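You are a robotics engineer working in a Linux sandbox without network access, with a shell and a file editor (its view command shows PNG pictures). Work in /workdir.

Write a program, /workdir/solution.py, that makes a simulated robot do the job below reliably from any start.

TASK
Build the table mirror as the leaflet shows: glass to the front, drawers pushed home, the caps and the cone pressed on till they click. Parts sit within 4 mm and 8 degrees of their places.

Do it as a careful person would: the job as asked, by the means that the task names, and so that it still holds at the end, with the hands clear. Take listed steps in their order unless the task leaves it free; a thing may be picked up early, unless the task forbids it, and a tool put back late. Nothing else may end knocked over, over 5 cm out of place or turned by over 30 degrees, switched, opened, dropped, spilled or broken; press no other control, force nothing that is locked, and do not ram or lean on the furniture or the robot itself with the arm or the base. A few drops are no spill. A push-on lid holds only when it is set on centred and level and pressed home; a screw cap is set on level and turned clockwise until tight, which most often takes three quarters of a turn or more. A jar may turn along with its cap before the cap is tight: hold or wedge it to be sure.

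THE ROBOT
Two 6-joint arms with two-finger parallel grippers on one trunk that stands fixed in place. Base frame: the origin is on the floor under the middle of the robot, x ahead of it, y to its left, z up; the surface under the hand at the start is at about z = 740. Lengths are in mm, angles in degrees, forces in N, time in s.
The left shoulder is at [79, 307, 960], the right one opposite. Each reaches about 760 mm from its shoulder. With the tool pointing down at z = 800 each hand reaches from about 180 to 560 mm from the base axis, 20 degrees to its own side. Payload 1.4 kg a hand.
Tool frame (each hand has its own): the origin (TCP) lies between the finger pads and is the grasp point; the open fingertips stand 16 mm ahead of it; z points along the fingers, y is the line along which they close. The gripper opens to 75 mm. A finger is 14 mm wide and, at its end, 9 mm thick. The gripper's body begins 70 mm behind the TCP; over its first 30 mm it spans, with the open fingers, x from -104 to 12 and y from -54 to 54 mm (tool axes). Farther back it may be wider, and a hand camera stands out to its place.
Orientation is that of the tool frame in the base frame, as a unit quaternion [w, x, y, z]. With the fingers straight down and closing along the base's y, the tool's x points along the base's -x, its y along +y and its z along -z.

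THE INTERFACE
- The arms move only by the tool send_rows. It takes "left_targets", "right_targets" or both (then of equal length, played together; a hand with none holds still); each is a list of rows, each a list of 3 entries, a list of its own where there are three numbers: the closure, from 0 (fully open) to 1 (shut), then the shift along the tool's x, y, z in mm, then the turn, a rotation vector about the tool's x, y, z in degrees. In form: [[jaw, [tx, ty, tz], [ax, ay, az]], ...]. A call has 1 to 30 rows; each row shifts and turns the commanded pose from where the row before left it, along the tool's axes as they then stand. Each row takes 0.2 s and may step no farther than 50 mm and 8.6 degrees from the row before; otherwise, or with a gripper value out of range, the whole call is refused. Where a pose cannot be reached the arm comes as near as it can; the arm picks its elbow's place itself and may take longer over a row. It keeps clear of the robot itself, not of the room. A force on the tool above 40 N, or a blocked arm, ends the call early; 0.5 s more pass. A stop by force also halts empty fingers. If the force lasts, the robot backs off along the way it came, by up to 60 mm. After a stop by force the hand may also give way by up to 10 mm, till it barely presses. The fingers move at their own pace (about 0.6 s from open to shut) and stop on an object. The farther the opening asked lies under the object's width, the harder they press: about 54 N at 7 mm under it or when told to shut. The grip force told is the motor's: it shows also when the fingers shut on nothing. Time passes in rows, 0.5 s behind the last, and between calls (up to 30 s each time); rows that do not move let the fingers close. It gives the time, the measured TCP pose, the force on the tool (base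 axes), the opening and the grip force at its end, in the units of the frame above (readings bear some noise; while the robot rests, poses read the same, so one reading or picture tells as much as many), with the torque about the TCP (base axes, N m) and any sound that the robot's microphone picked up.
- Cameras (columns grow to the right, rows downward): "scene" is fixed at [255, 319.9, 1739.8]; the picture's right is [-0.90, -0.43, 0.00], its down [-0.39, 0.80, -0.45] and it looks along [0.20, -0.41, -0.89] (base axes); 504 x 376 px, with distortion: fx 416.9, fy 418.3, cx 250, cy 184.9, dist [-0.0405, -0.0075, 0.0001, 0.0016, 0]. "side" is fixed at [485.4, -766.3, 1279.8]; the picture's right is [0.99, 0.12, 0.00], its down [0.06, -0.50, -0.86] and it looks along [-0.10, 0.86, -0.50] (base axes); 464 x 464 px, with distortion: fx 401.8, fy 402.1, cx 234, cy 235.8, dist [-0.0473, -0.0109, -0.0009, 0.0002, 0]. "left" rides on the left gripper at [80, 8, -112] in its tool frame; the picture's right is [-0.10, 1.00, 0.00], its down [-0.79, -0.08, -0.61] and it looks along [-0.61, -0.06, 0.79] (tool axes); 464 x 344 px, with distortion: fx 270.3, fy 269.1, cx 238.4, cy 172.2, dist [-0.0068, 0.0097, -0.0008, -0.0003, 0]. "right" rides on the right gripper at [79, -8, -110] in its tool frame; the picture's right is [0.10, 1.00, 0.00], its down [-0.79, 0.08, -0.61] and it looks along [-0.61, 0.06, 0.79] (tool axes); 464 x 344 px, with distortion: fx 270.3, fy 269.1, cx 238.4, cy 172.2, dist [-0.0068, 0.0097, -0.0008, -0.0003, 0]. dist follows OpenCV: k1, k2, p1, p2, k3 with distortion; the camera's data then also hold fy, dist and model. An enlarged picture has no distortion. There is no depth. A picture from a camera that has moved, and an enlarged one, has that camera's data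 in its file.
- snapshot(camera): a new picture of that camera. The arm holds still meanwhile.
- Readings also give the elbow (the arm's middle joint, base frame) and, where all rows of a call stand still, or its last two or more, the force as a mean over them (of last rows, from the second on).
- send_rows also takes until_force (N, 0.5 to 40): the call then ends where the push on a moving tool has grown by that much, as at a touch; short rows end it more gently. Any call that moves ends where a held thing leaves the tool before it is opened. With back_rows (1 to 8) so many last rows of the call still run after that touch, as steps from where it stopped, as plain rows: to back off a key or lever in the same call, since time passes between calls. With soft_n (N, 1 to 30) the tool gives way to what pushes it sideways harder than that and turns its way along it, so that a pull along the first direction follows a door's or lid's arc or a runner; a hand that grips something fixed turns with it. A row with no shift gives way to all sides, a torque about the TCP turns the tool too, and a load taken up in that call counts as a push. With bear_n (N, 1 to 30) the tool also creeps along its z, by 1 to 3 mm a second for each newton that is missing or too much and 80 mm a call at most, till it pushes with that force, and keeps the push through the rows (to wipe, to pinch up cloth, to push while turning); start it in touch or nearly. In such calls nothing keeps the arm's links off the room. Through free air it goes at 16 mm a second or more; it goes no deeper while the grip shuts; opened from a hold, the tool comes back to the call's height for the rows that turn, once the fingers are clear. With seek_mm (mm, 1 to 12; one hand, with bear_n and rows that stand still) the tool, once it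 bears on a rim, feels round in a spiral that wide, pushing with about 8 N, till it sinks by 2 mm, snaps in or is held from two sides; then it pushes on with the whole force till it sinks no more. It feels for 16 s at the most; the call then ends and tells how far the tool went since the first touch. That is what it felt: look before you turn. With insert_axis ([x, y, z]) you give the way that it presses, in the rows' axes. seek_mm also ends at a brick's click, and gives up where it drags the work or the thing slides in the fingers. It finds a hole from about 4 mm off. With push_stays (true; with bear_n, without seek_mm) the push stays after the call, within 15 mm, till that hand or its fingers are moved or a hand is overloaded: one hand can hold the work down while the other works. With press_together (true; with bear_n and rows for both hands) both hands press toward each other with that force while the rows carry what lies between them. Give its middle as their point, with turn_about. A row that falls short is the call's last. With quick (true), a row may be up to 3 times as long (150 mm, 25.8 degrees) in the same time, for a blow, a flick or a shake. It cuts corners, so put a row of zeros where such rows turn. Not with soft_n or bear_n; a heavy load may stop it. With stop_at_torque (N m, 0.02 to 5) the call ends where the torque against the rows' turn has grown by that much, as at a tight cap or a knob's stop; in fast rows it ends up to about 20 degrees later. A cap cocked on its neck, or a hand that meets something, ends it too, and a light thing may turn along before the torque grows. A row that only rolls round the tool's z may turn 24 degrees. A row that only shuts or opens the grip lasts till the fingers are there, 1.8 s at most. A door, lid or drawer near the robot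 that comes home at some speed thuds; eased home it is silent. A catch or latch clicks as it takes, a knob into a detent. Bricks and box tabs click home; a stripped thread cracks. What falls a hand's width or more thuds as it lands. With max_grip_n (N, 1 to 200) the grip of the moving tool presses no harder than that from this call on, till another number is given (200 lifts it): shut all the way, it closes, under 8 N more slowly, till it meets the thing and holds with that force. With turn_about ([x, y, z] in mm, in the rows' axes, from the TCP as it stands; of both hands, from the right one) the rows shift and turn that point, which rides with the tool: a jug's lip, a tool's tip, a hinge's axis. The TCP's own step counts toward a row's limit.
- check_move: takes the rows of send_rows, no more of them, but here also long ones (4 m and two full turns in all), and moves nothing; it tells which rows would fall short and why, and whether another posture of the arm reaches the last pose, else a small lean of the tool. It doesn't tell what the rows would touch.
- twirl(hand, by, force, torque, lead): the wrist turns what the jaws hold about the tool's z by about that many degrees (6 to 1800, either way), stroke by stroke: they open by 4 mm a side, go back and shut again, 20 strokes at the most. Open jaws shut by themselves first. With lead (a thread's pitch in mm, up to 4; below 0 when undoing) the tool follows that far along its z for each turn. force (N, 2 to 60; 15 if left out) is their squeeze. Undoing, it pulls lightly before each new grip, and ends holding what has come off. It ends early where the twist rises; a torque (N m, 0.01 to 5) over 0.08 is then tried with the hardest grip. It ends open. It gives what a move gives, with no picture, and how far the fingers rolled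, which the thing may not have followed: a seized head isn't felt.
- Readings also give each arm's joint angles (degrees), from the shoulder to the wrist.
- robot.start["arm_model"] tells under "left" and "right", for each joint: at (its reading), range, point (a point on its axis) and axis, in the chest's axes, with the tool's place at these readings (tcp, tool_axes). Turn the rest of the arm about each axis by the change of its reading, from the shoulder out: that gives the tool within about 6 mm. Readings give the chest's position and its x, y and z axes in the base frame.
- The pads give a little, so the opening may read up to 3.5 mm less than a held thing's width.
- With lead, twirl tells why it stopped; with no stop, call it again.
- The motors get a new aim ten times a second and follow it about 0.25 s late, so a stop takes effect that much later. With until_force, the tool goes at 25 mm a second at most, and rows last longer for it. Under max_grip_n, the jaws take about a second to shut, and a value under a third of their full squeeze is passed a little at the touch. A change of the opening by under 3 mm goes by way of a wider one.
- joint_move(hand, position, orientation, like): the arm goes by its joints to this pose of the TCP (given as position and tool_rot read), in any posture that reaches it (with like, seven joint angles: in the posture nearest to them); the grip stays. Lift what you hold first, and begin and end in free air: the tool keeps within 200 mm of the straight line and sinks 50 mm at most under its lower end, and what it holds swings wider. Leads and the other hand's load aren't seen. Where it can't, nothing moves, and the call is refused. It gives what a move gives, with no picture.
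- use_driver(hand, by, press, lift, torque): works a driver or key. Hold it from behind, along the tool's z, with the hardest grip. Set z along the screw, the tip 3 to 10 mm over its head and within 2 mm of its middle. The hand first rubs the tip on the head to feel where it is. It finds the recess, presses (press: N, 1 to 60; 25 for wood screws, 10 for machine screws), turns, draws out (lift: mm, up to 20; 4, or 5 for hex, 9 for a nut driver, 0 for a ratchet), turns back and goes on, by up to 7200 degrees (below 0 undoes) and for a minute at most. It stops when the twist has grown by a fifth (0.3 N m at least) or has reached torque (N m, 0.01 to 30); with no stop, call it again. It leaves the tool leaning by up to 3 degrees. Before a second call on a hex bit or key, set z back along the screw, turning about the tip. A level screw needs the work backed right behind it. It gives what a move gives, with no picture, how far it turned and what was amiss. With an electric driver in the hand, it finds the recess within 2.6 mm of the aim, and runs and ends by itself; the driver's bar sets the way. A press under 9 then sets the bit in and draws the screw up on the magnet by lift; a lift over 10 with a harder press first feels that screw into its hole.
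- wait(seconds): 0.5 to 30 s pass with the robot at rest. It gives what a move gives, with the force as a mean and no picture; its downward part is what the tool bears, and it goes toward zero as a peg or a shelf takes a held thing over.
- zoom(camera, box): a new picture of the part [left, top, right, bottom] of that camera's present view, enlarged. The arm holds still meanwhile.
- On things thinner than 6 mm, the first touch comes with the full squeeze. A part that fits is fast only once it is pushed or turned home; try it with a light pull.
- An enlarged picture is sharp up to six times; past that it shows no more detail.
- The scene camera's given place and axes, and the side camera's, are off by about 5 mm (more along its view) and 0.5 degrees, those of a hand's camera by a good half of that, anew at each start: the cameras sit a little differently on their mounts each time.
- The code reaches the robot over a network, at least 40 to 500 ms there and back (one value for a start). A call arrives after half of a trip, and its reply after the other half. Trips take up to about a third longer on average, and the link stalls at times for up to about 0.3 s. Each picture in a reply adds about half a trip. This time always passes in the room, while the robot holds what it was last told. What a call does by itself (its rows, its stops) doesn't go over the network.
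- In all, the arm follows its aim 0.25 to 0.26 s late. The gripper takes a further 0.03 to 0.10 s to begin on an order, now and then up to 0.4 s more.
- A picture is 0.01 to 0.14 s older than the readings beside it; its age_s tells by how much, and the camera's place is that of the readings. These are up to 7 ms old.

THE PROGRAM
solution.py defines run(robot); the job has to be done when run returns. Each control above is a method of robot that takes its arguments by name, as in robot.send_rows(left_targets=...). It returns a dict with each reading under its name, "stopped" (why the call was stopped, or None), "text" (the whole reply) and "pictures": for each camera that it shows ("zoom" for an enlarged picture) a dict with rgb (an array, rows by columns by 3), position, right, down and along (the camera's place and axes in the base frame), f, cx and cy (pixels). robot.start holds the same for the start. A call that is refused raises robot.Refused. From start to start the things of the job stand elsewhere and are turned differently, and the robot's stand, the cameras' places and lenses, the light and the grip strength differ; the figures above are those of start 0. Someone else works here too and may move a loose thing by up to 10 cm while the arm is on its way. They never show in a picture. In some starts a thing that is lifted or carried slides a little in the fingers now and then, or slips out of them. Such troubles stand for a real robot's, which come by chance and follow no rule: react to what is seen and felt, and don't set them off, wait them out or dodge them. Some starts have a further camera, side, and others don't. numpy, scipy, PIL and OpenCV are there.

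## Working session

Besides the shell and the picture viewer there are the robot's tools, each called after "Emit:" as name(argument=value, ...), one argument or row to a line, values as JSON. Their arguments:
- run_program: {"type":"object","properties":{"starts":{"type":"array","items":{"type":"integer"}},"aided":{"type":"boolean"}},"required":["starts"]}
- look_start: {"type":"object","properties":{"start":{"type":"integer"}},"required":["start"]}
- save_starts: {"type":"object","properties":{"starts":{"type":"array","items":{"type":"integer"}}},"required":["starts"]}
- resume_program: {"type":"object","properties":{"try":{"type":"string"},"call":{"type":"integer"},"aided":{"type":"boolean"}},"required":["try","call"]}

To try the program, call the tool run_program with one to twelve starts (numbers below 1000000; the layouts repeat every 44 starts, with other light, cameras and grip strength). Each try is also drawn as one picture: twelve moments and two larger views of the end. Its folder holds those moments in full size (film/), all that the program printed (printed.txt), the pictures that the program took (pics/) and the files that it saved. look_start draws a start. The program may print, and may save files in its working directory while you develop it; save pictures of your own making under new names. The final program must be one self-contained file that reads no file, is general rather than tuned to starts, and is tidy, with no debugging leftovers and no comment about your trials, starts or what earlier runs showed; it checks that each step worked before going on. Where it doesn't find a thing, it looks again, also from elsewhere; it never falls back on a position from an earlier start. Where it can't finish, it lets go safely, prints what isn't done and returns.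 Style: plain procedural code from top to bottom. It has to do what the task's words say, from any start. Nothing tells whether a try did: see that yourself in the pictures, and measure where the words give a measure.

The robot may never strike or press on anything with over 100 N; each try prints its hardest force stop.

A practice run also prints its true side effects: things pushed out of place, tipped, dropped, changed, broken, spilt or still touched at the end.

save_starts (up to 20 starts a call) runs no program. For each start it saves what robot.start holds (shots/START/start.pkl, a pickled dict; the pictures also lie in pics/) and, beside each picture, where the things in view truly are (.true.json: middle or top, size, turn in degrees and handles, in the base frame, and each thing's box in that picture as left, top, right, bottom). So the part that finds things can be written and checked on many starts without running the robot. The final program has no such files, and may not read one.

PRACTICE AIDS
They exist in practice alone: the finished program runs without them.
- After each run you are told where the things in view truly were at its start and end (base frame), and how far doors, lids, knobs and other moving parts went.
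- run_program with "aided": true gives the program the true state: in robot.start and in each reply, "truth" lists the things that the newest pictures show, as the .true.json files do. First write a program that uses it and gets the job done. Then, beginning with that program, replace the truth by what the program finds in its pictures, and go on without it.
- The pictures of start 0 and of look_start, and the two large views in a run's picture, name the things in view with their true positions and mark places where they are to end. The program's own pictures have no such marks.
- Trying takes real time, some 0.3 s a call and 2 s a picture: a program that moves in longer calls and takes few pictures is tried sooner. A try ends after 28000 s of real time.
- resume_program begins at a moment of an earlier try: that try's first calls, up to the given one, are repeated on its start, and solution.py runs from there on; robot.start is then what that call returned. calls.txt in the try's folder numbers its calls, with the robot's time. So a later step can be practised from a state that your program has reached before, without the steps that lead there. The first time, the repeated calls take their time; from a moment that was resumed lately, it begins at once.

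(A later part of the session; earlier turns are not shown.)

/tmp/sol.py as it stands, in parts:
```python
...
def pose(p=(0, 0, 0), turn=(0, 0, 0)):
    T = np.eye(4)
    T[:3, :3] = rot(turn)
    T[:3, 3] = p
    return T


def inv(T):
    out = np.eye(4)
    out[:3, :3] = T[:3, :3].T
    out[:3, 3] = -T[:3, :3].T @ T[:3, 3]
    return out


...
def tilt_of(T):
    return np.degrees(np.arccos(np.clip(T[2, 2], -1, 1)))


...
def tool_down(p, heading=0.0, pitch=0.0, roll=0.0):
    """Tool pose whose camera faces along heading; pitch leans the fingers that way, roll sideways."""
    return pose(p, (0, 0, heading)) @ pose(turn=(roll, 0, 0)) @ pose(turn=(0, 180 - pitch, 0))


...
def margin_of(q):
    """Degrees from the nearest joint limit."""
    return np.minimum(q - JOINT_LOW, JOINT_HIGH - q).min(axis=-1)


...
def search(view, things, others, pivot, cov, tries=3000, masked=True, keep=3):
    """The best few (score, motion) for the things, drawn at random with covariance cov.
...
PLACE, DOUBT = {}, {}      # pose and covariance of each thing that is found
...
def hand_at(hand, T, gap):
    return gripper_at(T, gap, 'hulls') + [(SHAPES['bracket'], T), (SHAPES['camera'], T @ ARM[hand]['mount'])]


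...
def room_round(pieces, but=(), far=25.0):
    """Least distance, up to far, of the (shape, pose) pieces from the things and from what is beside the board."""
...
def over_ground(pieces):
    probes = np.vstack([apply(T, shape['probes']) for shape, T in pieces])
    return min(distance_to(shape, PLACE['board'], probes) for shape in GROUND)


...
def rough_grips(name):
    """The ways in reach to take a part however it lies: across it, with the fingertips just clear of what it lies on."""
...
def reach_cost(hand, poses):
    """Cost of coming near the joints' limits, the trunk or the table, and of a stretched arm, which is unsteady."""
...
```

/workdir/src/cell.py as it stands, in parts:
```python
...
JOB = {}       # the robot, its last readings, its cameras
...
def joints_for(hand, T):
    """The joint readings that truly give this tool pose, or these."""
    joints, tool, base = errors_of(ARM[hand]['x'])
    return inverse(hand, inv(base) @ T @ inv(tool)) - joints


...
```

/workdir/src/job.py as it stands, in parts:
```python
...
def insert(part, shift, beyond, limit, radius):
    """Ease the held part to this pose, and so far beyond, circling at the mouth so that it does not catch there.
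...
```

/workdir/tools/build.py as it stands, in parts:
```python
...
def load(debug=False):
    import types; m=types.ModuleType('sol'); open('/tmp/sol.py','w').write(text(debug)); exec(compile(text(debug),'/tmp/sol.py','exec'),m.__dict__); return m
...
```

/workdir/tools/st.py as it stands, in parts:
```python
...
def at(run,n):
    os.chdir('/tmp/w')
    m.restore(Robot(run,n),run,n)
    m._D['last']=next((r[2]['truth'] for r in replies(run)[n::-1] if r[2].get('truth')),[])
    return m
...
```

View /workdir/runs/038_start134/film.png

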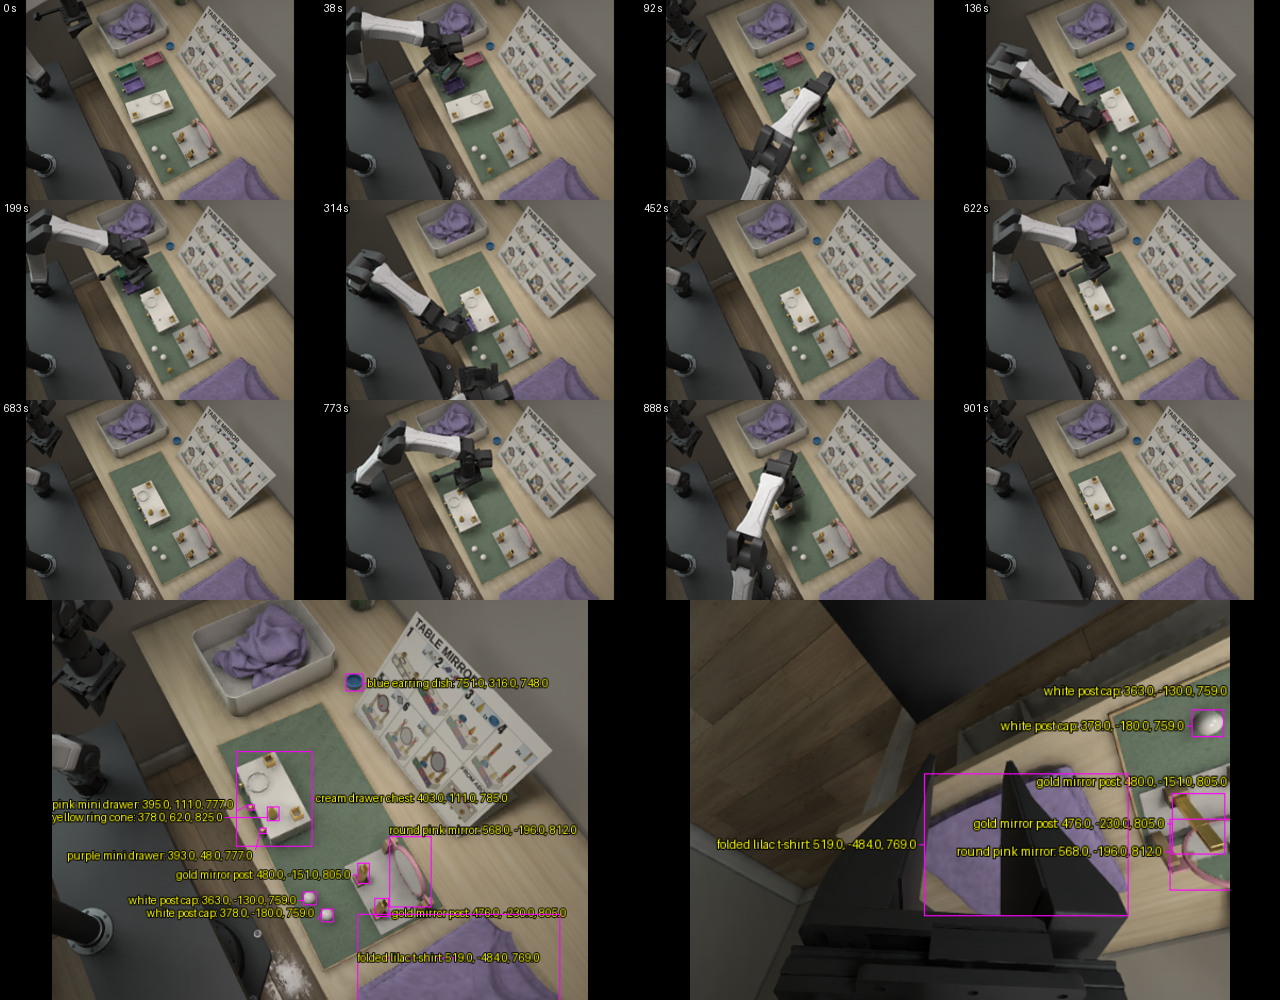

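```bash
cd /workdir && grep -n "^\[22[0-9]\]\|^\[23[0-9]\]\|^\[240\]" runs/038_start134/debug.txt | cut -c1-260; cat src/kin.py; sed -n 1,75p src/geo.py | grep -n "def tool_down" -A8
```

```text
333:[220]   r 1 d[0. 0. 0.]  p[442.5 -41.7 818.7] F[-0.6 -0.7  0.4] gap 33.6 
334:[221]   r 6 d[-10.9   1.3  48.5]  p[429.9 -40.6 865.5] F[-0.4 -0.5 -0.2] gap 33.6 
335:[221] INSPECT right t=641
336:[223] LOOK r chest found fix [ 0.  -0.5 -0.3] m 1038/1351 0.60(0.72,0.77,518)
337:[223]    chest moved [-0.2  0.1  0.   0.   0.  -0.1] est [470.7   5.4 785. ] y-92.9 t0.0 true [466.0, 10.0, 785.0] y-93.0 t0
338:[223] MEASURE cone True 0.71(0.89,0.71,197) off [ 0.1 -0.6  0.7] inchest [ 50.2 -21.8  53. ] r[ 0.9 -0.6 90. ] err [0.  0.2 0.6] ttilt 0
339:[223] NEXT_STEP t=645
340:[223] BRING dish t=645
341:[223] TAKE dish left pitch 44 w 44.2 cost 5.0 t=646
342:[224]   r 19 d[-352.9 -225.9  139.8]  p[ 154.6 -365.1 1000.7] F[-0.9  0.6 -1.3] gap 33.6 
343:[225]   l 17 d[ 167.5  255.2 -180.9]  p[667.8 290.9 787.6] F[-4.6  0.2  1.2] gap 64.0 
344:[226] LOOK l dish gone fix [-0.8 -2.8 -2.7] m 86/157 0.14(0.25,0.37,66)
345:[226] TROUBLE the dish is not seen where it was
346:[226] RECOVER t=659
347:[227]   r 0 d0 {'seconds': 1.0} p[ 154.6 -365.3 1000.8] F[0.  0.1 0. ] gap 33.6 
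348:[228]   l 10 d[-0.3  0.4 90. ]  p[667.  291.8 875.3] F[0.4 0.1 0. ] gap 64.0 
349:[228] SURVEY t=663
350:[229]   l 23 d[-443.8   29.2  276.9]  p[ 154.3  365.3 1000.4] F[ 2.  -0.2  0.1] gap 64.0 
351:[234] SEEK dish 1 0.60(0.75,0.72,40) 0.63(0.74,0.79,29) 0.43(0.50,0.81,38) 0.66(0.81,0.75,30) 0.42(0.52,0.75,38) 0.61(0.71,0.79,30) 0.51(0.64,0.72,39) 0.53(0.63,0.78,29) 0.43(0.51,0.78,37) 0.51(0.60,0.78,29) 0.36(0.41,0.80,36) 0.19(0.24,0.72,34) 0.20(0.23,
352:[234] STOCK missing [] chest est [470.9   4.3 785. ] y-92.9 t0.0 true [466.0, 10.0, 785.0] y-93.0 t0
353:[234] NEXT_STEP t=679
354:[234] EXAMINE dish t=679
355:[235]   l 22 d[ 493.8 -114.5  -47.3]  p[627.3 249.8 842.5] F[-4.1  0.3 -1. ] gap 74.7 
356:[237] LOOK l board found fix [-0.   0.4  0.4] m 220/257
357:[238]   l 7 d[-14.6  84.4  73.3]  p[579.9 325.  914.3] F[4.9 0.4 0.8] gap 74.7 
358:[240] LOOK l board found fix [-0.6 -1.4 -0.6] m 216/242
359:[240] SEEK dish 2 0.77(0.90,0.80,292) 0.77(0.90,0.80,228) 0.41(0.47,0.83,236) 0.31(0.36,0.81,307) 0.41(0.46,0.83,234) 0.30(0.36,0.78,307) 0.14(0.17,0.74,301) 0.14(0.17,0.72,229) 0.18(0.22,0.76,320) 0.24(0.28,0.78,234) 0.13(0.16,0.75,292) 0.15(0.19,0.72,228
360:[240] SET_CHEST t=693
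361:[240] NEXT_STEP t=695
362:[240] BRING dish t=695
363:[240] TROUBLE the dish cannot be put by
364:[240] RECOVER t=697
from geo import *


# ---------------------------------------------------------------- arm kinematics

SIDE, OTHER = {'left': 1.0, 'right': -1.0}, {'left': 'right', 'right': 'left'}
BASE_X, BASE_Y, BASE_Z, SHOULDER_OUT = 60.0, 300.0, 960.0, 20.0
UPPER_ARM, FOREARM, WRIST_LINK = 264.0, (245.0, 60.0), 74.0
WRIST_IN_TOOL = np.array([-44.0, 0.0, -166.3])
JOINT_LOW = np.array([-148.0, -88.0, 23.0, -88.0, 2.0, -118.0])
JOINT_HIGH = np.array([173.0, 118.0, 175.0, 88.0, 178.0, 118.0])
TOOL_AT_REST = np.diag([-1.0, 1.0, -1.0])
PARKED = np.array([-35.0, -25.0, 120.0, 85.0, 90.0, 0.0])


def links(hand, q):
    """Frames of the six links, each at its joint, and then the tool's."""
    s = SIDE[hand]
    T1 = pose((BASE_X, s * BASE_Y, BASE_Z), (0, 0, -s * q[0]))
    T2 = T1 @ pose((SHOULDER_OUT, 0, 0), (0, q[1], 0))
    T3 = T2 @ pose((0, 0, UPPER_ARM), (0, q[2] - 90, 0))
    T4 = T3 @ pose((FOREARM[0], 0, FOREARM[1]), (0, q[3] - 90, 0))
    T5 = T4 @ pose((0, 0, -WRIST_LINK), (s * (q[4] - 90), 0, 0))
    T6 = T5 @ pose(turn=(0, 0, s * q[5]))
    return [T1, T2, T3, T4, T5, T6, T6 @ pose(turn=(0, 180, 0)) @ pose(-WRIST_IN_TOOL)]


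def forward(hand, q):
    return links(hand, q)[-1]


def inverse(hand, T):
    """Joint angles for a tool pose, or for an array of them; out of reach, the elbow's is past its limit."""
    s = SIDE[hand]
    x, y, z = np.moveaxis(T[..., :3, :3] @ WRIST_IN_TOOL + T[..., :3, 3] - (BASE_X, s * BASE_Y, BASE_Z), -1, 0)
    az = np.arctan2(y, x)
    M = T[..., :3, :3] @ TOOL_AT_REST
    ahead = np.cos(az) * M[..., 0, 2] + np.sin(az) * M[..., 1, 2]
    aside = np.cos(az)[..., None] * M[..., 1, :] - np.sin(az)[..., None] * M[..., 0, :]
    pitch = np.arctan2(ahead, M[..., 2, 2])
    lean = -np.arcsin(np.clip(aside[..., 2], -1, 1))
    spin = np.arctan2(aside[..., 0], aside[..., 1])
    r = np.hypot(x, y) + WRIST_LINK * np.sin(pitch) - SHOULDER_OUT
    h = z + WRIST_LINK * np.cos(pitch)
    fore = np.hypot(*FOREARM)
    c = (r * r + h * h - UPPER_ARM ** 2 - fore ** 2) / (2 * UPPER_ARM * fore)
    bend = np.arccos(np.clip(c, -1, 1)) - 2 * np.maximum(c - 1, 0)
    q2 = np.arctan2(r, h) - np.arctan2(fore * np.sin(bend), UPPER_ARM + fore * np.cos(bend))
    q3 = bend + np.arctan2(FOREARM[1], FOREARM[0])
    q4 = wrap(pitch - q2 - q3 + np.pi, 2 * np.pi)
    return np.degrees(np.stack([-s * az, q2, q3, q4, np.pi / 2 + s * lean, s * spin], axis=-1))


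def margin_of(q):
    """Degrees from the nearest joint limit."""
    return np.minimum(q - JOINT_LOW, JOINT_HIGH - q).min(axis=-1)
73:def tool_down(p, heading=0.0, pitch=0.0, roll=0.0):
74-    """Tool pose whose camera faces along heading; pitch leans the fingers that way, roll sideways."""
75-    return pose(p, (0, 0, heading)) @ pose(turn=(roll, 0, 0)) @ pose(turn=(0, 180 - pitch, 0))
```

```bash
cd /workdir && cat > /tmp/a.py <<'E'
import sys; sys.path.insert(0,'/workdir/tools')
from st import *
np.set_printoptions(precision=1,suppress=True,linewidth=200)
m=at('038_start134',240)
print(m.PLACE['dish'], m.tilt_of(m.PLACE['dish']), m.JOB['elbow room'])
print('in board',m.inv(m.PLACE['board'])@m.PLACE['dish'])
print(len(m.rough_grips('dish')))
c=m.PLACE['dish'][:3,3]
for pitch in range(36,80,4):
  for head in (-10,0,10):
    T=m.tool_down(c+(0,0,9),head,pitch)@m.pose((0,0,-3))
    q=m.joints_for('left',T)
    pcs=m.hand_at('left',T,64)
    print(pitch,head,q,m.margin_of(q),m.reach_cost('left',[T,T]),'ground',round(m.over_ground(pcs[:2]),1),round(m.over_ground(pcs[2:]),1),'room',round(m.room_round(pcs,['dish']),1))
E
OMP_NUM_THREADS=1 timeout 300 python3 /tmp/a.py; grep -n "dish" src/parts.py; grep -n "def gripper_at" -B25 -A12 src/parts.py
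```

```text
[[  1.   -0.    0.  757.9]
 [  0.    1.    0.  310.4]
 [ -0.   -0.    1.  740.4]
 [  0.    0.    0.    1. ]] 0.31058711228097563 (np.float64(-369.7090815894312), np.float64(301.16965802161786))
in board [[  -0.1   -1.    -0.  -314.4]
 [   1.    -0.1    0.   255.4]
 [  -0.    -0.     1.    -7.7]
 [   0.     0.     0.     1. ]]
0
36 -10 [ -3.3 117.1 -44.1  73.6  80.5  -7.5] -67.07458788852745 inf ground -4.6 34.1 room -2.4
36 0 [ -2.3 116.1 -41.9  71.7  87.    1.5] -64.88066454125195 inf ground -4.6 34.2 room 3.0
36 10 [ -1.3 116.5 -42.9  72.6  93.5  10.3] -65.86734742337197 inf ground -4.6 34.2 room 2.3
40 -10 [ -3.5 110.7 -29.4  61.3  79.7  -7.1] -52.36228603202643 inf ground -4.5 25.8 room -3.2
40 0 [ -2.3 109.6 -26.9  59.3  86.9   1.5] -49.94899010701538 inf ground -4.5 24.3 room 3.0
40 10 [ -1.1 110.1 -28.   60.2  94.1  10.1] -51.042135452984596 inf ground -4.5 24.4 room 3.1
44 -10 [ -3.7 105.  -15.7  49.4  78.9  -6.6] -38.702844197993 inf ground -4.3 22.2 room -3.8
44 0 [ -2.4 103.8 -13.1  47.2  86.8   1.6] -36.105216701931 inf ground -4.3 14.3 room 3.0
44 10 [ -1.  104.3 -14.3  48.2  94.7   9.8] -37.28758156808645 inf ground -4.3 14.4 room 3.2
48 -10 [ -4.  100.   -3.2  37.9  78.   -6.1] -26.165127249872945 inf ground -4.0 12.2 room -4.3
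48 0 [-2.4 98.7 -0.4 35.6 86.6  1.7] -23.416867420645378 inf ground -4.0 4.3 room 3.0
48 10 [-0.8 99.3 -1.7 36.7 95.3  9.4] -24.671696552398668 inf ground -4.0 4.3 room 3.2
52 -10 [-4.2 95.7  8.2 26.8 77.3 -5.5] -14.813819450400546 inf ground -3.7 2.2 room -4.8
52 0 [-2.4 94.4 11.1 24.5 86.5  1.8] -11.945862216354506 inf ground -3.7 0.6 room 3.0
52 10 [-0.7 95.   9.7 25.6 95.8  9. ] -13.25758203392186 inf ground -3.7 -5.7 room 3.3
56 -10 [-4.4 86.4 30.  10.2 76.5 -4.8] 7.024815200774704 inf ground -3.3 -9.5 room -5.2
56 0 [-2.5 84.3 34.6  7.  86.4  1.9] 11.643442808253859 inf ground -3.3 -9.4 room 3.0
56 10 [-0.5 85.2 32.7  8.4 96.4  8.6] 9.66455427881126 inf ground -3.3 -9.6 room 3.3
60 -10 [-4.6 82.3 41.7 -1.4 75.8 -4.1] 18.68371921117764 inf ground -2.8 -21.2 room -5.6
60 0 [-2.5 80.9 44.8 -3.8 86.3  2. ] 21.754961731344366 inf ground -2.8 -21.2 room 3.0
60 10 [-0.3 81.5 43.4 -2.6 96.9  8.1] 20.386145623261726 inf ground -2.9 -21.1 room 3.4
64 -10 [ -4.8  80.6  48.8 -10.8  75.2  -3.3] 25.797284283310404 inf ground -2.3 -32.8 room -5.9
64 0 [ -2.5  79.4  51.4 -12.9  86.3   2.2] 28.396128610438836 inf ground -2.3 -32.7 room 3.0
64 10 [ -0.2  79.9  50.2 -11.9  97.3   7.5] 27.229087389138556 inf ground -2.3 -32.7 room 3.5
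68 -10 [ -5.   80.   53.8 -19.2  74.6  -2.4] 30.756901518590162 inf ground -1.8 -40.7 room -6.2
68 0 [ -2.5  79.   56.1 -21.2  86.2   2.3] 33.13310760444225 inf ground -1.8 -40.6 room 3.0
68 10 [ -0.1  79.4  55.1 -20.2  97.8   7. ] 32.06443650537903 inf ground -1.8 -40.6 room 3.5
72 -10 [ -5.2  80.2  57.2 -27.   74.1  -1.5] 34.22228548564992 inf ground -1.1 -40.7 room -6.4
72 0 [ -2.6  79.3  59.5 -28.9  86.1   2.4] 36.485318936083864 inf ground -1.1 -40.6 room 3.0
72 10 [  0.1  79.7  58.5 -27.9  98.2   6.3] 35.46864388493503 inf ground -1.2 -40.6 room 3.6
76 -10 [ -5.3  81.2  59.5 -34.3  73.7  -0.5] 36.46950278065307 inf ground -0.5 -40.8 room -6.5
76 0 [ -2.6  80.2  61.7 -36.   86.1   2.6] 37.75575880029221 inf ground -0.5 -40.9 room 3.0
76 10 [  0.2  80.6  60.7 -35.2  98.5   5.7] 37.37752351355054 inf ground -0.5 -41.0 room 3.6
99:        dish=make_shape([(turned([(22.05, 0.1), (22.05, 15.8)], n=32), 'blue')], [(circle(19, 15.8, n=32), UP)], 1, 3),
114:ROUND = ('dish', 'cone', 'cap')
115:SEATS = {'cone': [pose(PEG + (CHEST_TOP,))], 'dish': [pose(RING + (CHEST_TOP,))],
124:PATCHES = {'chest': ('white', 100, 45), 'stand': ('white', 110, 4), 'drawer': (None, 60, 18), 'dish': ('blue', 40, 9),
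127:FALLEN = {'drawer': [(0, 90, 0), (0, -90, 0), (180, 0, 0), (-90, 0, 0)], 'dish': [(90, 0, 0), (180, 0, 0)],
119-         **{name: [pose((x, BAY_SUNK - 50, BAY_FLOOR))] for name, x in DRAWERS.items()}}
120-ABOUT = pose(turn=(0, 0, 180))
121-STAND_SEATS = {'mirror': [pose((0, 45, 64))], 'post': [pose((x, -45, 3.5)) for x in (-40, 40)]}
122-TOPS = {'chest': CHEST_TOP, 'stand': 3.5}     # what a part may fall on
123-# colour, width and height of the patch that gives a thing away
124-PATCHES = {'chest': ('white', 100, 45), 'stand': ('white', 110, 4), 'drawer': (None, 60, 18), 'dish': ('blue', 40, 9),
125-           'cone': ('yellow', 22, 18), 'cap': ('white', 24, 13), 'post': ('gold', 50, 10), 'mirror': ('rose', 120, 10)}
126-# the turns from upright in which a part may lie after a fall
127-FALLEN = {'drawer': [(0, 90, 0), (0, -90, 0), (180, 0, 0), (-90, 0, 0)], 'dish': [(90, 0, 0), (180, 0, 0)],
128-          'cone': [(103.5, 0, 0)], 'cap': [(90, 0, 0)], 'post': [(90, 0, 0), (0, 90, 0)], 'mirror': [(90, 0, 0), (-90, 0, 0)]}
129-
130-
131-def kind_of(name):
132-    return name.rstrip(' 12').split()[-1]
133-
134-
135-def shape_of(name):
136-    return SHAPES[name.rstrip(' 12')]
137-
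138-
139-def seats_of(name):
140-    """Where on the chest a part belongs."""
141-    return SEATS[name.rstrip(' 12')]
142-
143-
144:def gripper_at(T, gap, fingers='fingers'):
145-    """The two fingers and the palm as (shape, pose)."""
146-    return [(SHAPES[fingers][0], T @ pose((0, gap / 2, 0))), (SHAPES[fingers][1], T @ pose((0, -gap / 2, 0))),
147-            (SHAPES['palm'], T)]
```

```bash
cd /workdir && python3 - <<'E'
import json,glob,numpy as np
# dish and board positions over all the saved starts
import os
for s in sorted(int(os.path.basename(d)) for d in glob.glob('shots/*')):
    if s>=44 and not (44<=s<88): continue
    fs=glob.glob(f'shots/{s}/pics/*scene*.true.json')
    if not fs: continue
    t=json.load(open(fs[0]))
    t=t if isinstance(t,list) else t.get('things',t)
    d=[x for x in t if 'dish' in x['name']]
    b=[x for x in t if 'board' in x['name'] or 'felt' in x['name']]
    if s<28: print(s,[ (x.get('middle') or x.get('top')) for x in d+b])
E
```

```text
0 [None, None]
1 [None, None]
2 [None, None]
3 [None, None]
4 [None, None]
5 [None, None]
6 [None]
7 [None, None]
8 [None, None]
9 [None, None]
10 [None, None]
11 [None]
12 [None, None]
13 [None, None]
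14 [None, None]
15 [None, None]
16 [None, None]
17 [None, None]
18 [None, None]
19 [None, None]
20 [None, None]
21 [None, None]
22 [None, None]
23 [None, None]
24 [None, None]
25 [None, None]
26 [None, None]
27 [None, None]
```

```bash
cd /workdir && grep -n "^\[\(38[89]\|39[0-9]\|4[0-4][0-9]\)\]" runs/038_start136/debug.txt | cut -c1-230; ls runs/038_start136/dbg | tail -25
```

```text
590:[388]   r 30 d[ 57.8  29.  197.7]  p[380.7 -50.  984. ] F[0.1 0.  0.4] gap 0.2 {'heard': 'thud'}
591:[388] TROUBLE the cap 2 has left the fingers
592:[388] RECOVER t=1065
593:[389]   r 0 d0 {'seconds': 1.0} p[380.8 -50.  984.1] F[-0.2  0.8  0. ] gap 0.2 
594:[389] SURVEY t=1066
595:[390]   r 19 d[-346.2  -29.2   46.6]  p[ 152.7 -366.2  996.3] F[-0.2  1.2 -0.1] gap 46.3 
596:[395] SEEK cap 2 1 0.75(0.77,0.95,17) 0.78(0.83,0.92,18) 0.62(0.67,0.91,18) 0.73(0.77,0.94,20) 0.77(0.83,0.89,18) 0.47(0.50,0.90,20) 0.61(0.65,0.92,20) 0.62(0.65,0.92,21) 0.65(0.71,0.89,17) 0.00(0.00,0.00,0) 0.00(0.00,0.00,0) 
597:[395] STOCK missing [] chest est [440.3  37.7 785. ] y-145.9 t0.0 true [440.0, 40.0, 785.0] y-146.0 t0
598:[395] NEXT_STEP t=1080
599:[395] EXAMINE cap 2 t=1080
600:[396]   r 22 d[ -27.2  273.7 -127. ]  p[ 290.4 -109.7  871.8] F[-0.1  0.1  0.9] gap 74.8 
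601:[398] LOOK r board found fix [-0.5  0.   0.3] m 791/947
602:[399]   r 13 d[23.1 43.9 -1.5]  p[287.2 -58.9 869.5] F[-0.8 -1.6  0.5] gap 74.8 
603:[401] LOOK r board found fix [ 0.5 -1.1  0.1] m 856/1091
604:[401] SEEK cap 2 2 0.40(0.46,0.83,165) 0.61(0.67,0.87,166) 0.47(0.51,0.87,167) 0.48(0.52,0.88,174) 0.47(0.51,0.88,169) 0.41(0.44,0.90,163) 0.39(0.41,0.90,191) 0.56(0.60,0.90,197) 0.49(0.53,0.89,181) 0.37(0.39,0.93,173) 0.43(0.
605:[401] BRING cap 2 t=1095
606:[401] TAKE cap 2 left pitch 24 w 26.61384255622203 cost 16.7 t=1097
607:[402]   r 16 d[-142.  -309.1  111.2]  p[ 150.6 -364.9  997.7] F[-1.   1.2 -1.2] gap 74.8 
608:[403]   l 22 d[  66.  -435.9 -246.7]  p[317.4 -82.8 820.2] F[-1.8  3.2  0.8] gap 46.6 
609:[404] LOOK l cap 2 gone fix [ 1.5  2.4 -2.4] m 477/625 0.34(0.42,0.73,39)
610:[404] TROUBLE the cap 2 is not seen where it was
611:[404] RECOVER t=1109
612:[405]   r 0 d0 {'seconds': 1.0} p[ 150.9 -365.3  997.8] F[-0.1  0.5  0. ] gap 74.8 
613:[406]   l 10 d[-4.6 10.  90. ]  p[312.4 -72.3 908.1] F[ 1.5 -3.4  0.4] gap 46.6 
614:[406] SURVEY t=1113
615:[407]   l 23 d[-289.8  367.    45.6]  p[153.  365.2 997.8] F[-0.4  0.   0.9] gap 46.6 
616:[412] STOCK missing [] chest est [440.3  37.7 785. ] y-145.9 t0.0 true [440.0, 40.0, 785.0] y-146.0 t0
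617:[412] NEXT_STEP t=1126
618:[412] EXAMINE cap 2 t=1126
619:[413]   r 14 d[ -12.5  281.1 -124.1]  p[ 296.5 -110.4  873.1] F[0.1 1.6 0.6] gap 74.8 
620:[415] LOOK r board found fix [ 0.   1.  -0.4] m 783/946
621:[416]   r 13 d[ 16.1  62.1 -12.4]  p[276.5 -45.8 860.4] F[ 0.  -0.6  0. ] gap 74.8 
622:[418] LOOK r board found fix [-0.2 -1.2  0.3] m 903/1220
623:[418] SEEK cap 2 2 0.45(0.50,0.85,163) 0.35(0.41,0.79,167) 0.49(0.54,0.88,165) 0.37(0.44,0.77,168) 0.35(0.39,0.87,194) 0.44(0.50,0.84,168) 0.44(0.50,0.84,184) 0.31(0.34,0.91,197) 0.40(0.45,0.84,204) 0.42(0.50,0.80,181) at [340
624:[418] BRING cap 2 t=1139
625:[418] TAKE cap 2 left pitch 32 w 26.613842556222032 cost 5.0 t=1141
626:[419]   r 23 d[-102.3 -346.1  101.5]  p[ 150.2 -365.4  997.9] F[-0.1  0.2 -0.4] gap 74.8 
627:[420]   l 29 d[-141.5 -396.4 -190.2]  p[329.6 -55.8 809.2] F[ 0.2 -0.6  0.2] gap 46.6 
628:[422] LOOK l cap 2 found fix [-1.2 -0.5  0.3] m 687/902 0.57(0.65,0.83,34)
629:[422]    cap 2 moved [-0.3 -1.   0.1  0.3  0.  -0.3] inchest [145.4  49.   10.8] r[88.5  4.8  4.4] err [ 1.5  2.3 -0.9] ttilt 146
630:[423]   l 6 d[ 12.1 -18.5 -35.6] {'until_force': 18} p[340.9 -72.9 773. ] F[-0.2  0.8  0.8] gap 46.6 
631:[424] LOOK l cap 2 found fix [-0.1  0.3 -0.1] m 291/388
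632:[424]    cap 2 moved [ 0.  -0.2  0.   0.2  0.  -0.2] inchest [145.5  49.2  10.8] r[88.4  4.7  4.2] err [ 1.6  2.5 -0.9] ttilt 146
633:[425]   l 2 d[ 3.3 -5.  -5.2]  p[343.8 -78.7 767.6] F[-0.9  1.7  0.4] gap 46.6 
634:[426]   l 1 d[0. 0. 0.] {'max_grip_n': 40} p[343.8 -80.2 767.7] F[0.2 0.1 2.8] gap 28.1 
635:[427]   l 3 d[ 0.6  2.5 20.3]  p[344.  -77.3 786.5] F[ 1.  -0.8 -1.8] gap 27.9 
636:[427] PUT_DOWN t=1168
637:[427] APPROACH t=1168
638:[427] DROPPING cap
639:[428]   l 19 d[ 18.8  45.  172.2]  p[344.6 -35.3 962.7] F[-0.4  0.9  0.2] gap 0.1 {'heard': 'thud'}
640:[428] TROUBLE the cap 2 has left the fingers
641:[428] RECOVER t=1176
642:[429]   r 0 d0 {'seconds': 1.0} p[ 150.4 -365.5  998.1] F[ 0.6 -0.9 -0.6] gap 74.8 
643:[429] SURVEY t=1179
644:[430]   l 19 d[-347.5  201.8  127.6]  p[153.3 363.4 997.5] F[-0.1 -1.3 -0.7] gap 46.2 
645:[435] SEEK cap 2 1 0.71(0.74,0.93,17) 0.77(0.79,0.95,17) 0.76(0.81,0.92,18) 0.70(0.75,0.91,18) 0.71(0.75,0.92,17) 0.67(0.71,0.92,17) 0.75(0.80,0.92,17) 0.75(0.78,0.94,17) 0.59(0.63,0.90,17) 0.59(0.62,0.92,20) 0.59(0.61,0.95,22
646:[435] STOCK missing [] chest est [440.3  37.7 785. ] y-145.9 t0.0 true [440.0, 40.0, 785.0] y-146.0 t0
647:[435] NEXT_STEP t=1191
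648:[435] EXAMINE cap 2 t=1191
649:[436]   r 15 d[ -27.1  303.7 -130.2]  p[292.9 -81.2 869.3] F[-1.5 -1.3 -0.6] gap 74.8 
650:[438] LOOK r board found fix [-0.1  0.8 -0.1] m 753/893
651:[439]   r 13 d[ 17.5  62.2 -12.5]  p[274.7 -16.  854.9] F[-0.4 -2.5 -0.9] gap 74.8 
652:[441] LOOK r board found fix [ 0.1 -0.8 -0.2] m 818/1085
653:[441] SEEK cap 2 2 0.38(0.43,0.83,167) 0.55(0.62,0.83,172) 0.58(0.64,0.87,165) 0.55(0.62,0.83,165) 0.38(0.42,0.88,192) 0.47(0.53,0.85,198) 0.40(0.45,0.84,198) 0.43(0.45,0.92,196) at [340.  -42.7 758.7] up [-0.7  0.7  0.1] t85 
654:[441] BRING cap 2 t=1204
655:[441] TROUBLE the cap 2 cannot be put by
656:[441] RECOVER t=1208
657:[442]   r 0 d0 {'seconds': 1.0} p[274.9 -15.5 855. ] F[-0.5 -1.6 -0.8] gap 74.8 
658:[443]   r 10 d[ 0.2 -0.7 90.1]  p[274.3 -16.1 945.2] F[-0.5 -1.  -0.8] gap 74.8 
659:[443] SURVEY t=1215
660:[444]   r 22 d[-128.5 -352.6   18. ]  p[ 152.1 -365.3  996.6] F[-0.8  0.2 -0.7] gap 74.8 
661:[449] STOCK missing [] chest est [440.3  37.7 785. ] y-145.9 t0.0 true [440.0, 40.0, 785.0] y-146.0 t0
662:[449] NEXT_STEP t=1228
663:[449] BRING cap 2 t=1228
664:[449] TROUBLE the cap 2 cannot be put by
665:[449] RECOVER t=1232
0381.jpg
0383.jpg
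0395s.jpg
0398.jpg
0401.jpg
0401e.jpg
0404.jpg
0412s.jpg
0415.jpg
0418.jpg
0418e.jpg
0422.jpg
0424.jpg
0435s.jpg
0438.jpg
0441.jpg
0441e.jpg
0449s.jpg
0455s.jpg
0461s.jpg
0467s.jpg
0473s.jpg
0479s.jpg
0485s.jpg
0491s.jpg
```

View /workdir/runs/038_start136/dbg/0441e.jpg

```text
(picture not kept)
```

```bash
cd /workdir && sed -n 60,147p src/parts.py; sed -n 120,240p src/find.py
```

```text
                       [(along_y(circle(51.1, -4.9, n=48)), FRONT)], skin_step=3)
    glass = (shape['skin'][:, 1] < -4.8) & (np.hypot(shape['skin'][:, 0], shape['skin'][:, 2]) < 52)
    shape['skin_colour'][glass] = ''
    return shape


def stand_shape():
    solids = [(box((-83.7, 83.7), (-62, 62), (0, 3.5)), 'white')]
    for s in (-1, 1):
        xs = (s * 74.2 - 7.8, s * 74.2 + 7.8)
        solids += [(square((s * 40, -45), 13, (3.5, 21.6)), 'wood'), (box(xs, (32.2, 57.8), (3.5, 52)), 'wood'),
                   (box(xs, (32.2, 40.9), (52, 66)), 'wood'), (box(xs, (49.1, 57.8), (52, 66)), 'wood')]
    return make_shape(solids, [(square((s * 40, -45), 9, (21.6,))[[0, 1, 3, 2]], UP) for s in (-1, 1)])


def finger_shape(side):
    """A finger whose pad lies in y = 0; only its outline is trusted."""
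    rings = [box((a, b), (0, side * y), (z,)) for z, a, b, y in (
        (14.6, -2.5, 5, 2.8), (12, -6.9, 7, 2.8), (-4, -19.5, 7.7, 4.4), (-24, -31.4, 8.6, 9.6), (-48, -48, 10, 18.9),
        (-68, -66, 11, 21))]
    heel = box((-102, 11), (0, side * 21), (-68, -52))
    shape = make_shape([(np.vstack(pair), 'black') for pair in zip(rings, rings[1:])] + [(heel, '')], step=1.0)
    shape['sharp'][:] = False
    return edges_beyond(shape, 2, -44)


def finger_hull(side):
    """The space that a finger keeps for itself: it touches things as if its hollow back were filled."""
    return make_shape([(np.vstack([box((-8, 7), (0, side * 8), (15,)), box((-100, 11), (0, side * 21), (-68, -57))]), '')],
                      step=4, skin_step=30)


def all_shapes():
    shapes = {name: drawer_shape(name.split()[0]) for name in DRAWERS}
    shapes.update(
        chest=chest_shape(), post=post_shape(), fork=fork_shape(), mirror=mirror_shape(), stand=stand_shape(),
        board=make_shape([(box((-296.8, 296.8), (-146.8, 146.8), (-0.1, 0)), 'felt')], step=3, skin_step=15),
        cap=make_shape([(turned([(13.2, 0), (13.4, 12), (11.4, 17.5), (8.3, 20.2), (2, 22)]), 'white')], step=1, skin_step=2),
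        cone=make_shape([(turned([(11.9, 0), (11.95, 8.8), (2.2, 49.2)]), 'yellow')], step=1, skin_step=2),
        dish=make_shape([(turned([(22.05, 0.1), (22.05, 15.8)], n=32), 'blue')], [(circle(19, 15.8, n=32), UP)], 1, 3),
        palm=make_shape([(box((-104, 9), (-54, 54), (-100, -68)), ''), (square((-44, 0), 30, (-205, -100)), '')],
                        step=5, skin_step=30),
        bracket=make_shape([(box((-14, 85), (-14, 14), (-132, -120)), '')], step=5, skin_step=30),
        camera=make_shape([(square((0, 0), 13, (-26, 0)), '')], step=5),
        fingers=(finger_shape(1), finger_shape(-1)), hulls=(finger_hull(1), finger_hull(-1)),
        ledge=edges_beyond(make_shape([(box((0, 162.5), (-430, 430), (800, 860)), '')], step=4, skin_step=500), 0, 162),
        trunk=make_shape([(box((-150, 160), (-430, 430), (800, 860)), '')]
                         + [(turned([(48, 860), (48, 1010)], (60, y), 12), '') for y in (-300, 300)], step=200, skin_step=500))
    return shapes


SHAPES = all_shapes()


ROUND = ('dish', 'cone', 'cap')
SEATS = {'cone': [pose(PEG + (CHEST_TOP,))], 'dish': [pose(RING + (CHEST_TOP,))],
         'post': [pose(at + (CHEST_TOP,)) for at in SOCKETS],
         'mirror': [pose((0, SOCKETS[0][1], CHEST_TOP + POST_HEIGHT - FORK_DEPTH + TAB_HALF))],
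         'cap': [pose(at + (CHEST_TOP + POST_HEIGHT - CAP_DEPTH,)) for at in SOCKETS],
         **{name: [pose((x, BAY_SUNK - 50, BAY_FLOOR))] for name, x in DRAWERS.items()}}
ABOUT = pose(turn=(0, 0, 180))
STAND_SEATS = {'mirror': [pose((0, 45, 64))], 'post': [pose((x, -45, 3.5)) for x in (-40, 40)]}
TOPS = {'chest': CHEST_TOP, 'stand': 3.5}     # what a part may fall on
# colour, width and height of the patch that gives a thing away
PATCHES = {'chest': ('white', 100, 45), 'stand': ('white', 110, 4), 'drawer': (None, 60, 18), 'dish': ('blue', 40, 9),
           'cone': ('yellow', 22, 18), 'cap': ('white', 24, 13), 'post': ('gold', 50, 10), 'mirror': ('rose', 120, 10)}
# the turns from upright in which a part may lie after a fall
FALLEN = {'drawer': [(0, 90, 0), (0, -90, 0), (180, 0, 0), (-90, 0, 0)], 'dish': [(90, 0, 0), (180, 0, 0)],
          'cone': [(103.5, 0, 0)], 'cap': [(90, 0, 0)], 'post': [(90, 0, 0), (0, 90, 0)], 'mirror': [(90, 0, 0), (-90, 0, 0)]}


def kind_of(name):
    return name.rstrip(' 12').split()[-1]


def shape_of(name):
    return SHAPES[name.rstrip(' 12')]


def seats_of(name):
    """Where on the chest a part belongs."""
    return SEATS[name.rstrip(' 12')]


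def gripper_at(T, gap, fingers='fingers'):
    """The two fingers and the palm as (shape, pose)."""
    return [(SHAPES[fingers][0], T @ pose((0, gap / 2, 0))), (SHAPES[fingers][1], T @ pose((0, -gap / 2, 0))),
            (SHAPES['palm'], T)]


def find_ledge(view):
    """The shift at which a fixed camera's view shows the front edge of the robot's trunk."""
    ledge, cov = [[(SHAPES['ledge'], np.eye(4))]], spread(9, 0.01, 0.01, 0.01, 0.01, 0.5)
    fits = [adjust([view], ledge, [EXACT], [], np.array([160.0, 0, 860]), cov, [pose((x, 0, 0)), np.eye(4)], (1.6, 1.3, 1.1))
            for x in range(-18, 19, 6)]
    return max(fits, key=lambda fit: fit['share'][0] - (fit['moves'][0][0, 3] / 40) ** 2)['moves'][0]


def lies_over(name, point):
    return name in PLACE and (np.abs(apply(inv(PLACE[name]), point)[:2]) < shape_of(name)['half'][:2]).all()


def beyond_board(pts):
    """How far the points lie outside the board's edge."""
    return (np.abs(apply(inv(PLACE['board']), pts)[..., :2]) - (300, 150)).max(axis=-1)


def support(shape, T):
    """The pose let down on what is under it, and its doubt in height and tilt."""
    corners = apply(T, shape['corners'])
    over = beyond_board(corners)
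    down = shifted(T, (0, 0, -corners[:, 2].min() + shape['feet'] * max(T[2, 2], 0)))
    for name, height in TOPS.items():
        if shape is not shape_of(name) and lies_over(name, middle_of(shape, T)):
            return shifted(down, (0, 0, FELT_Z + height)), (2.0 if name == 'chest' else 7.0, 4.0, 4.0)
    balanced = shape is not SHAPES['chest'] and beyond_board(middle_of(shape, T)) < -12
    if over.max() < 8 or over.min() > 0 or balanced:
        return shifted(down, (0, 0, FELT_Z if over.min() < 0 else TABLE_Z)), (0.3, 0.4, 0.4)
    tilt = 0.6 * np.degrees(np.arctan(8 / np.ptp(shape['corners'][:, :2], axis=0).min() * 2))
    return shifted(down, (0, 0, FELT_Z - 2)), (2.0, tilt, tilt)


def blobs(view, name, count):
    """The rays to where the most of a thing's colour lies that no known thing accounts for, near the board."""
    colour, size, height = PATCHES[kind_of(name)]
    white = colour == 'white'
    like = colour_map(view, colour or name.split()[0]) * ~covered(view, [s[:2] for s in screens()], 1, None if white else 'white')
    if 'mask' in view:
        like *= ~view['mask']
    rows, cols = like.shape
    pixels = box(np.arange(cols), np.arange(rows), (0,))[:, :2]
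    where = at_height(view, pixels, FELT_Z + height)
    near = (np.abs(apply(inv(PLACE['board']), where)[:, :2]) < ((330, 215) if white else (420, 330))).all(axis=1)
    scale = view['K'][0, 0] / np.median(project(view, where[near])[1]) if near.any() else 1.0
    fine, coarse = (cv2.GaussianBlur(like, (0, 0), s * size * scale) for s in (0.3, 0.8))
    like = (fine - 0.8 * coarse) * near.reshape(cols, rows).T
    peaks = (like == cv2.dilate(like, np.ones((int(0.8 * size * scale) | 1,) * 2, np.uint8))) & (like > 0.02)
    peaks = np.flatnonzero(peaks.T)
    peaks = peaks[np.argsort(-like.T.ravel()[peaks])[:count]]
    return [(spot, view['cam'][:3, 3] - spot) for spot in where[peaks]]


def spots_on(rays, height):
    """Where the rays, each a point and a direction, pass so high over the felt or over the chest."""
    low, high = ([p + d * (FELT_Z + top + height - p[2]) / d[2] for p, d in rays] for top in (0, CHEST_TOP))
    return [spot for spot in low if not lies_over('chest', spot)] + [spot for spot in high if lies_over('chest', spot)]


def guesses(name, rays, fallen):
    """Poses, with covariances, in which a thing may stand in the stand or on the rays, or lie there after a fall."""
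    shape, kind = shape_of(name), kind_of(name)
    out = [(PLACE['stand'] @ seat, spread(1.5, 1.5, 0.5, 2, 2, 2)) for seat in STAND_SEATS.get(kind, []) if 'stand' in PLACE]
    across = 0.15 * PATCHES[kind][1] + 2
    for turn in [(0, 0, 0)] * (fallen or kind not in STAND_SEATS) + FALLEN.get(kind, []) * fallen:
        step = 360 if kind in ROUND and turn[0] % 180 == 0 else 30 if kind in ROUND else 15
        height = np.ptp(apply(pose(turn=turn), shape['corners'])[:, 2]) / 2 if fallen else PATCHES[kind][2]
        for spot in spots_on(rays, height):
            for yaw in range(0, 360, step):
                T = pose(turn=(0, 0, yaw)) @ pose(turn=turn)
                T, doubt = support(shape, shifted(T, spot - apply(T, shape['middle'])))
                doubt = np.maximum(doubt, np.array([3, 5, 5]) * any(turn))
                out.append((T, spread(across, across, *doubt, 0.4 * step if step < 360 else 0.01)))
    return out


def seek(views, name, rays, fallen):
    """Search the views for a thing, and settle on the pose that the most of its edges speak for."""
    forget(name)
    shape, others = shape_of(name), screens()
    body = [(shape, np.eye(4))] + riders_of(name)
    taken = [middle_of(*thing(other)) for other in PLACE if other not in ('board', 'stand')]
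    ranked, tried, best = [], [], 0
    for T, cov in guesses(name, rays, fallen):
        if all(np.linalg.norm(middle_of(shape, T) - p) > 12 for p in taken + PHANTOMS):
            for score, M in search(views[-1], moved(T, body), others, middle_of(shape, T), cov, 300, keep=0):
                ranked.append((score + 0.03 * T[2, 2], M @ T, cov))
    for _, T, cov in sorted(ranked, key=lambda r: -r[0]):
        if len(tried) < (14 if fallen else 5) and not any(np.less(gap_between(T, other), (8, 25)).all() for other in tried):
            tried.append(T)
            fit = locate(views, moved(T, body), others, cov, 600)
            whole = sum(outline(view, moved(T, body), border=-500)[2].sum() for view in views)
            merit = fit['amount'] * (fit['score'] * (1 + 0.05 * T[2, 2]) - 0.3)
            phantom = any(np.linalg.norm(middle_of(shape, fit['move'] @ T) - p) < 8 + shape['radius'] / 3 for p in PHANTOMS)
            if fit['score'] * min(1, 1.4 * fit['amount'] / whole) > FOUND and merit > best and not phantom:
                best = merit
                settle_on(name, fit['move'] @ T, fit['cov'])


def joined(tiles, pts, mm_per_px):
    """One view of the space round the points, upright to the board, from pictures of one fixed camera."""
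    eye, middle = tiles[0]['cam'][:3, 3], (pts.min(axis=0) + pts.max(axis=0)) / 2
    along = unit(middle - eye)
    down = unit(np.cross(along, PLACE['board'][:3, 0]))
    cam = shifted(np.eye(4), eye)
    cam[:3, :3] = np.c_[np.cross(down, along), down, along]
    f = np.linalg.norm(middle - eye) / mm_per_px
    c = apply(inv(cam), pts)
    uv = f * c[:, :2] / c[:, 2:]
    K = np.array([[f, 0, -uv[:, 0].min()], [0, f, -uv[:, 1].min()], [0, 0, 1]])
    size = tuple(int(n) for n in np.ptp(uv, axis=0))
    total = weight = 0
    for tile in tiles:
        H = K @ cam[:3, :3].T @ tile['cam'][:3, :3] @ np.linalg.inv(tile['K'])
        inset = [np.minimum(np.arange(n), np.arange(n)[::-1]) for n in tile['size'][::-1]]
        w = (np.minimum.outer(*inset).clip(0, 25) * (tile['K'][0, 0] / f) ** 6).astype(np.float32)
        w = cv2.warpPerspective(w, H, size)[..., None] + 1e-12
        total = total + w * cv2.warpPerspective(tile['rgb'], H, size, flags=cv2.INTER_CUBIC, borderMode=cv2.BORDER_REPLICATE)
        weight = weight + w
    return view_of((total / weight).astype(np.uint8), K, cam)
```

```bash
cd /workdir && grep -H "cap [12].*ttilt\|SEEK cap" runs/0[2-3]*/debug.txt | python3 -c "
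import sys,re
seen=set()
for l in sys.stdin:
    run=l.split('/')[1]
    m=re.search(r'ttilt (\d+)',l) or re.search(r'true \[[^\]]*\] y\S+ t(\d+)',l)
    if m and int(m.group(1))>15:
        k=(run,int(m.group(1))//5)
        if k not in seen:
            seen.add(k); print(run,l.split('debug.txt:')[1][:30],'...',l[-110:].strip())
"; grep -H "left the fingers" runs/0[2-3]*/debug.txt | cut -c6-120
```

```text
038_start136 [422]    cap 2 moved [-0.3 -1. ... [-0.3 -1.   0.1  0.3  0.  -0.3] inchest [145.4  49.   10.8] r[88.5  4.8  4.4] err [ 1.5  2.3 -0.9] ttilt 146
022_start10/debug.txt:[122] TROUBLE the purple drawer has left the fingers
022_start3/debug.txt:[190] TROUBLE the purple drawer has left the fingers
022_start6/debug.txt:[172] TROUBLE the purple drawer has left the fingers
025_start10/debug.txt:[134] TROUBLE the green drawer has left the fingers
025_start10/debug.txt:[310] TROUBLE the dish has left the fingers
025_start10/debug.txt:[468] TROUBLE the cap 1 has left the fingers
025_start11/debug.txt:[182] TROUBLE the green drawer has left the fingers
026_start14/debug.txt:[42] TROUBLE the chest has left the fingers
027_start19/debug.txt:[270] TROUBLE the cone has left the fingers
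031_start61/debug.txt:[73] TROUBLE the chest has left the fingers
032_start88/debug.txt:[289] TROUBLE the post 1 has left the fingers
032_start89/debug.txt:[322] TROUBLE the post 1 has left the fingers
032_start90/debug.txt:[374] TROUBLE the mirror has left the fingers
032_start92/debug.txt:[198] TROUBLE the cone has left the fingers
032_start92/debug.txt:[270] TROUBLE the dish has left the fingers
032_start92/debug.txt:[439] TROUBLE the cap 2 has left the fingers
032_start94/debug.txt:[345] TROUBLE the post 2 has left the fingers
035_start28/debug.txt:[323] TROUBLE the post 1 has left the fingers
035_start29/debug.txt:[119] TROUBLE the pink drawer has left the fingers
035_start29/debug.txt:[331] TROUBLE the cone has left the fingers
036_start102/debug.txt:[178] TROUBLE the pink drawer has left the fingers
037_start93/debug.txt:[44] TROUBLE the dish has left the fingers
037_start95/debug.txt:[335] TROUBLE the post 1 has left the fingers
038_start132/debug.txt:[295] TROUBLE the post 1 has left the fingers
038_start132/debug.txt:[322] TROUBLE the post 2 has left the fingers
038_start133/debug.txt:[204] TROUBLE the purple drawer has left the fingers
038_start133/debug.txt:[412] TROUBLE the post 2 has left the fingers
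038_start135/debug.txt:[362] TROUBLE the post 2 has left the fingers
038_start136/debug.txt:[188] TROUBLE the cone has left the fingers
038_start136/debug.txt:[388] TROUBLE the cap 2 has left the fingers
038_start136/debug.txt:[428] TROUBLE the cap 2 has left the fingers
038_start137/debug.txt:[43] TROUBLE the dish has left the fingers
038_start138/debug.txt:[242] TROUBLE the cone has left the fingers
038_start138/debug.txt:[326] TROUBLE the post 1 has left the fingers
038_start139/debug.txt:[274] TROUBLE the dish has left the fingers
038_start139/debug.txt:[360] TROUBLE the post 2 has left the fingers
038_start139/debug.txt:[450] TROUBLE the post 1 has left the fingers
```

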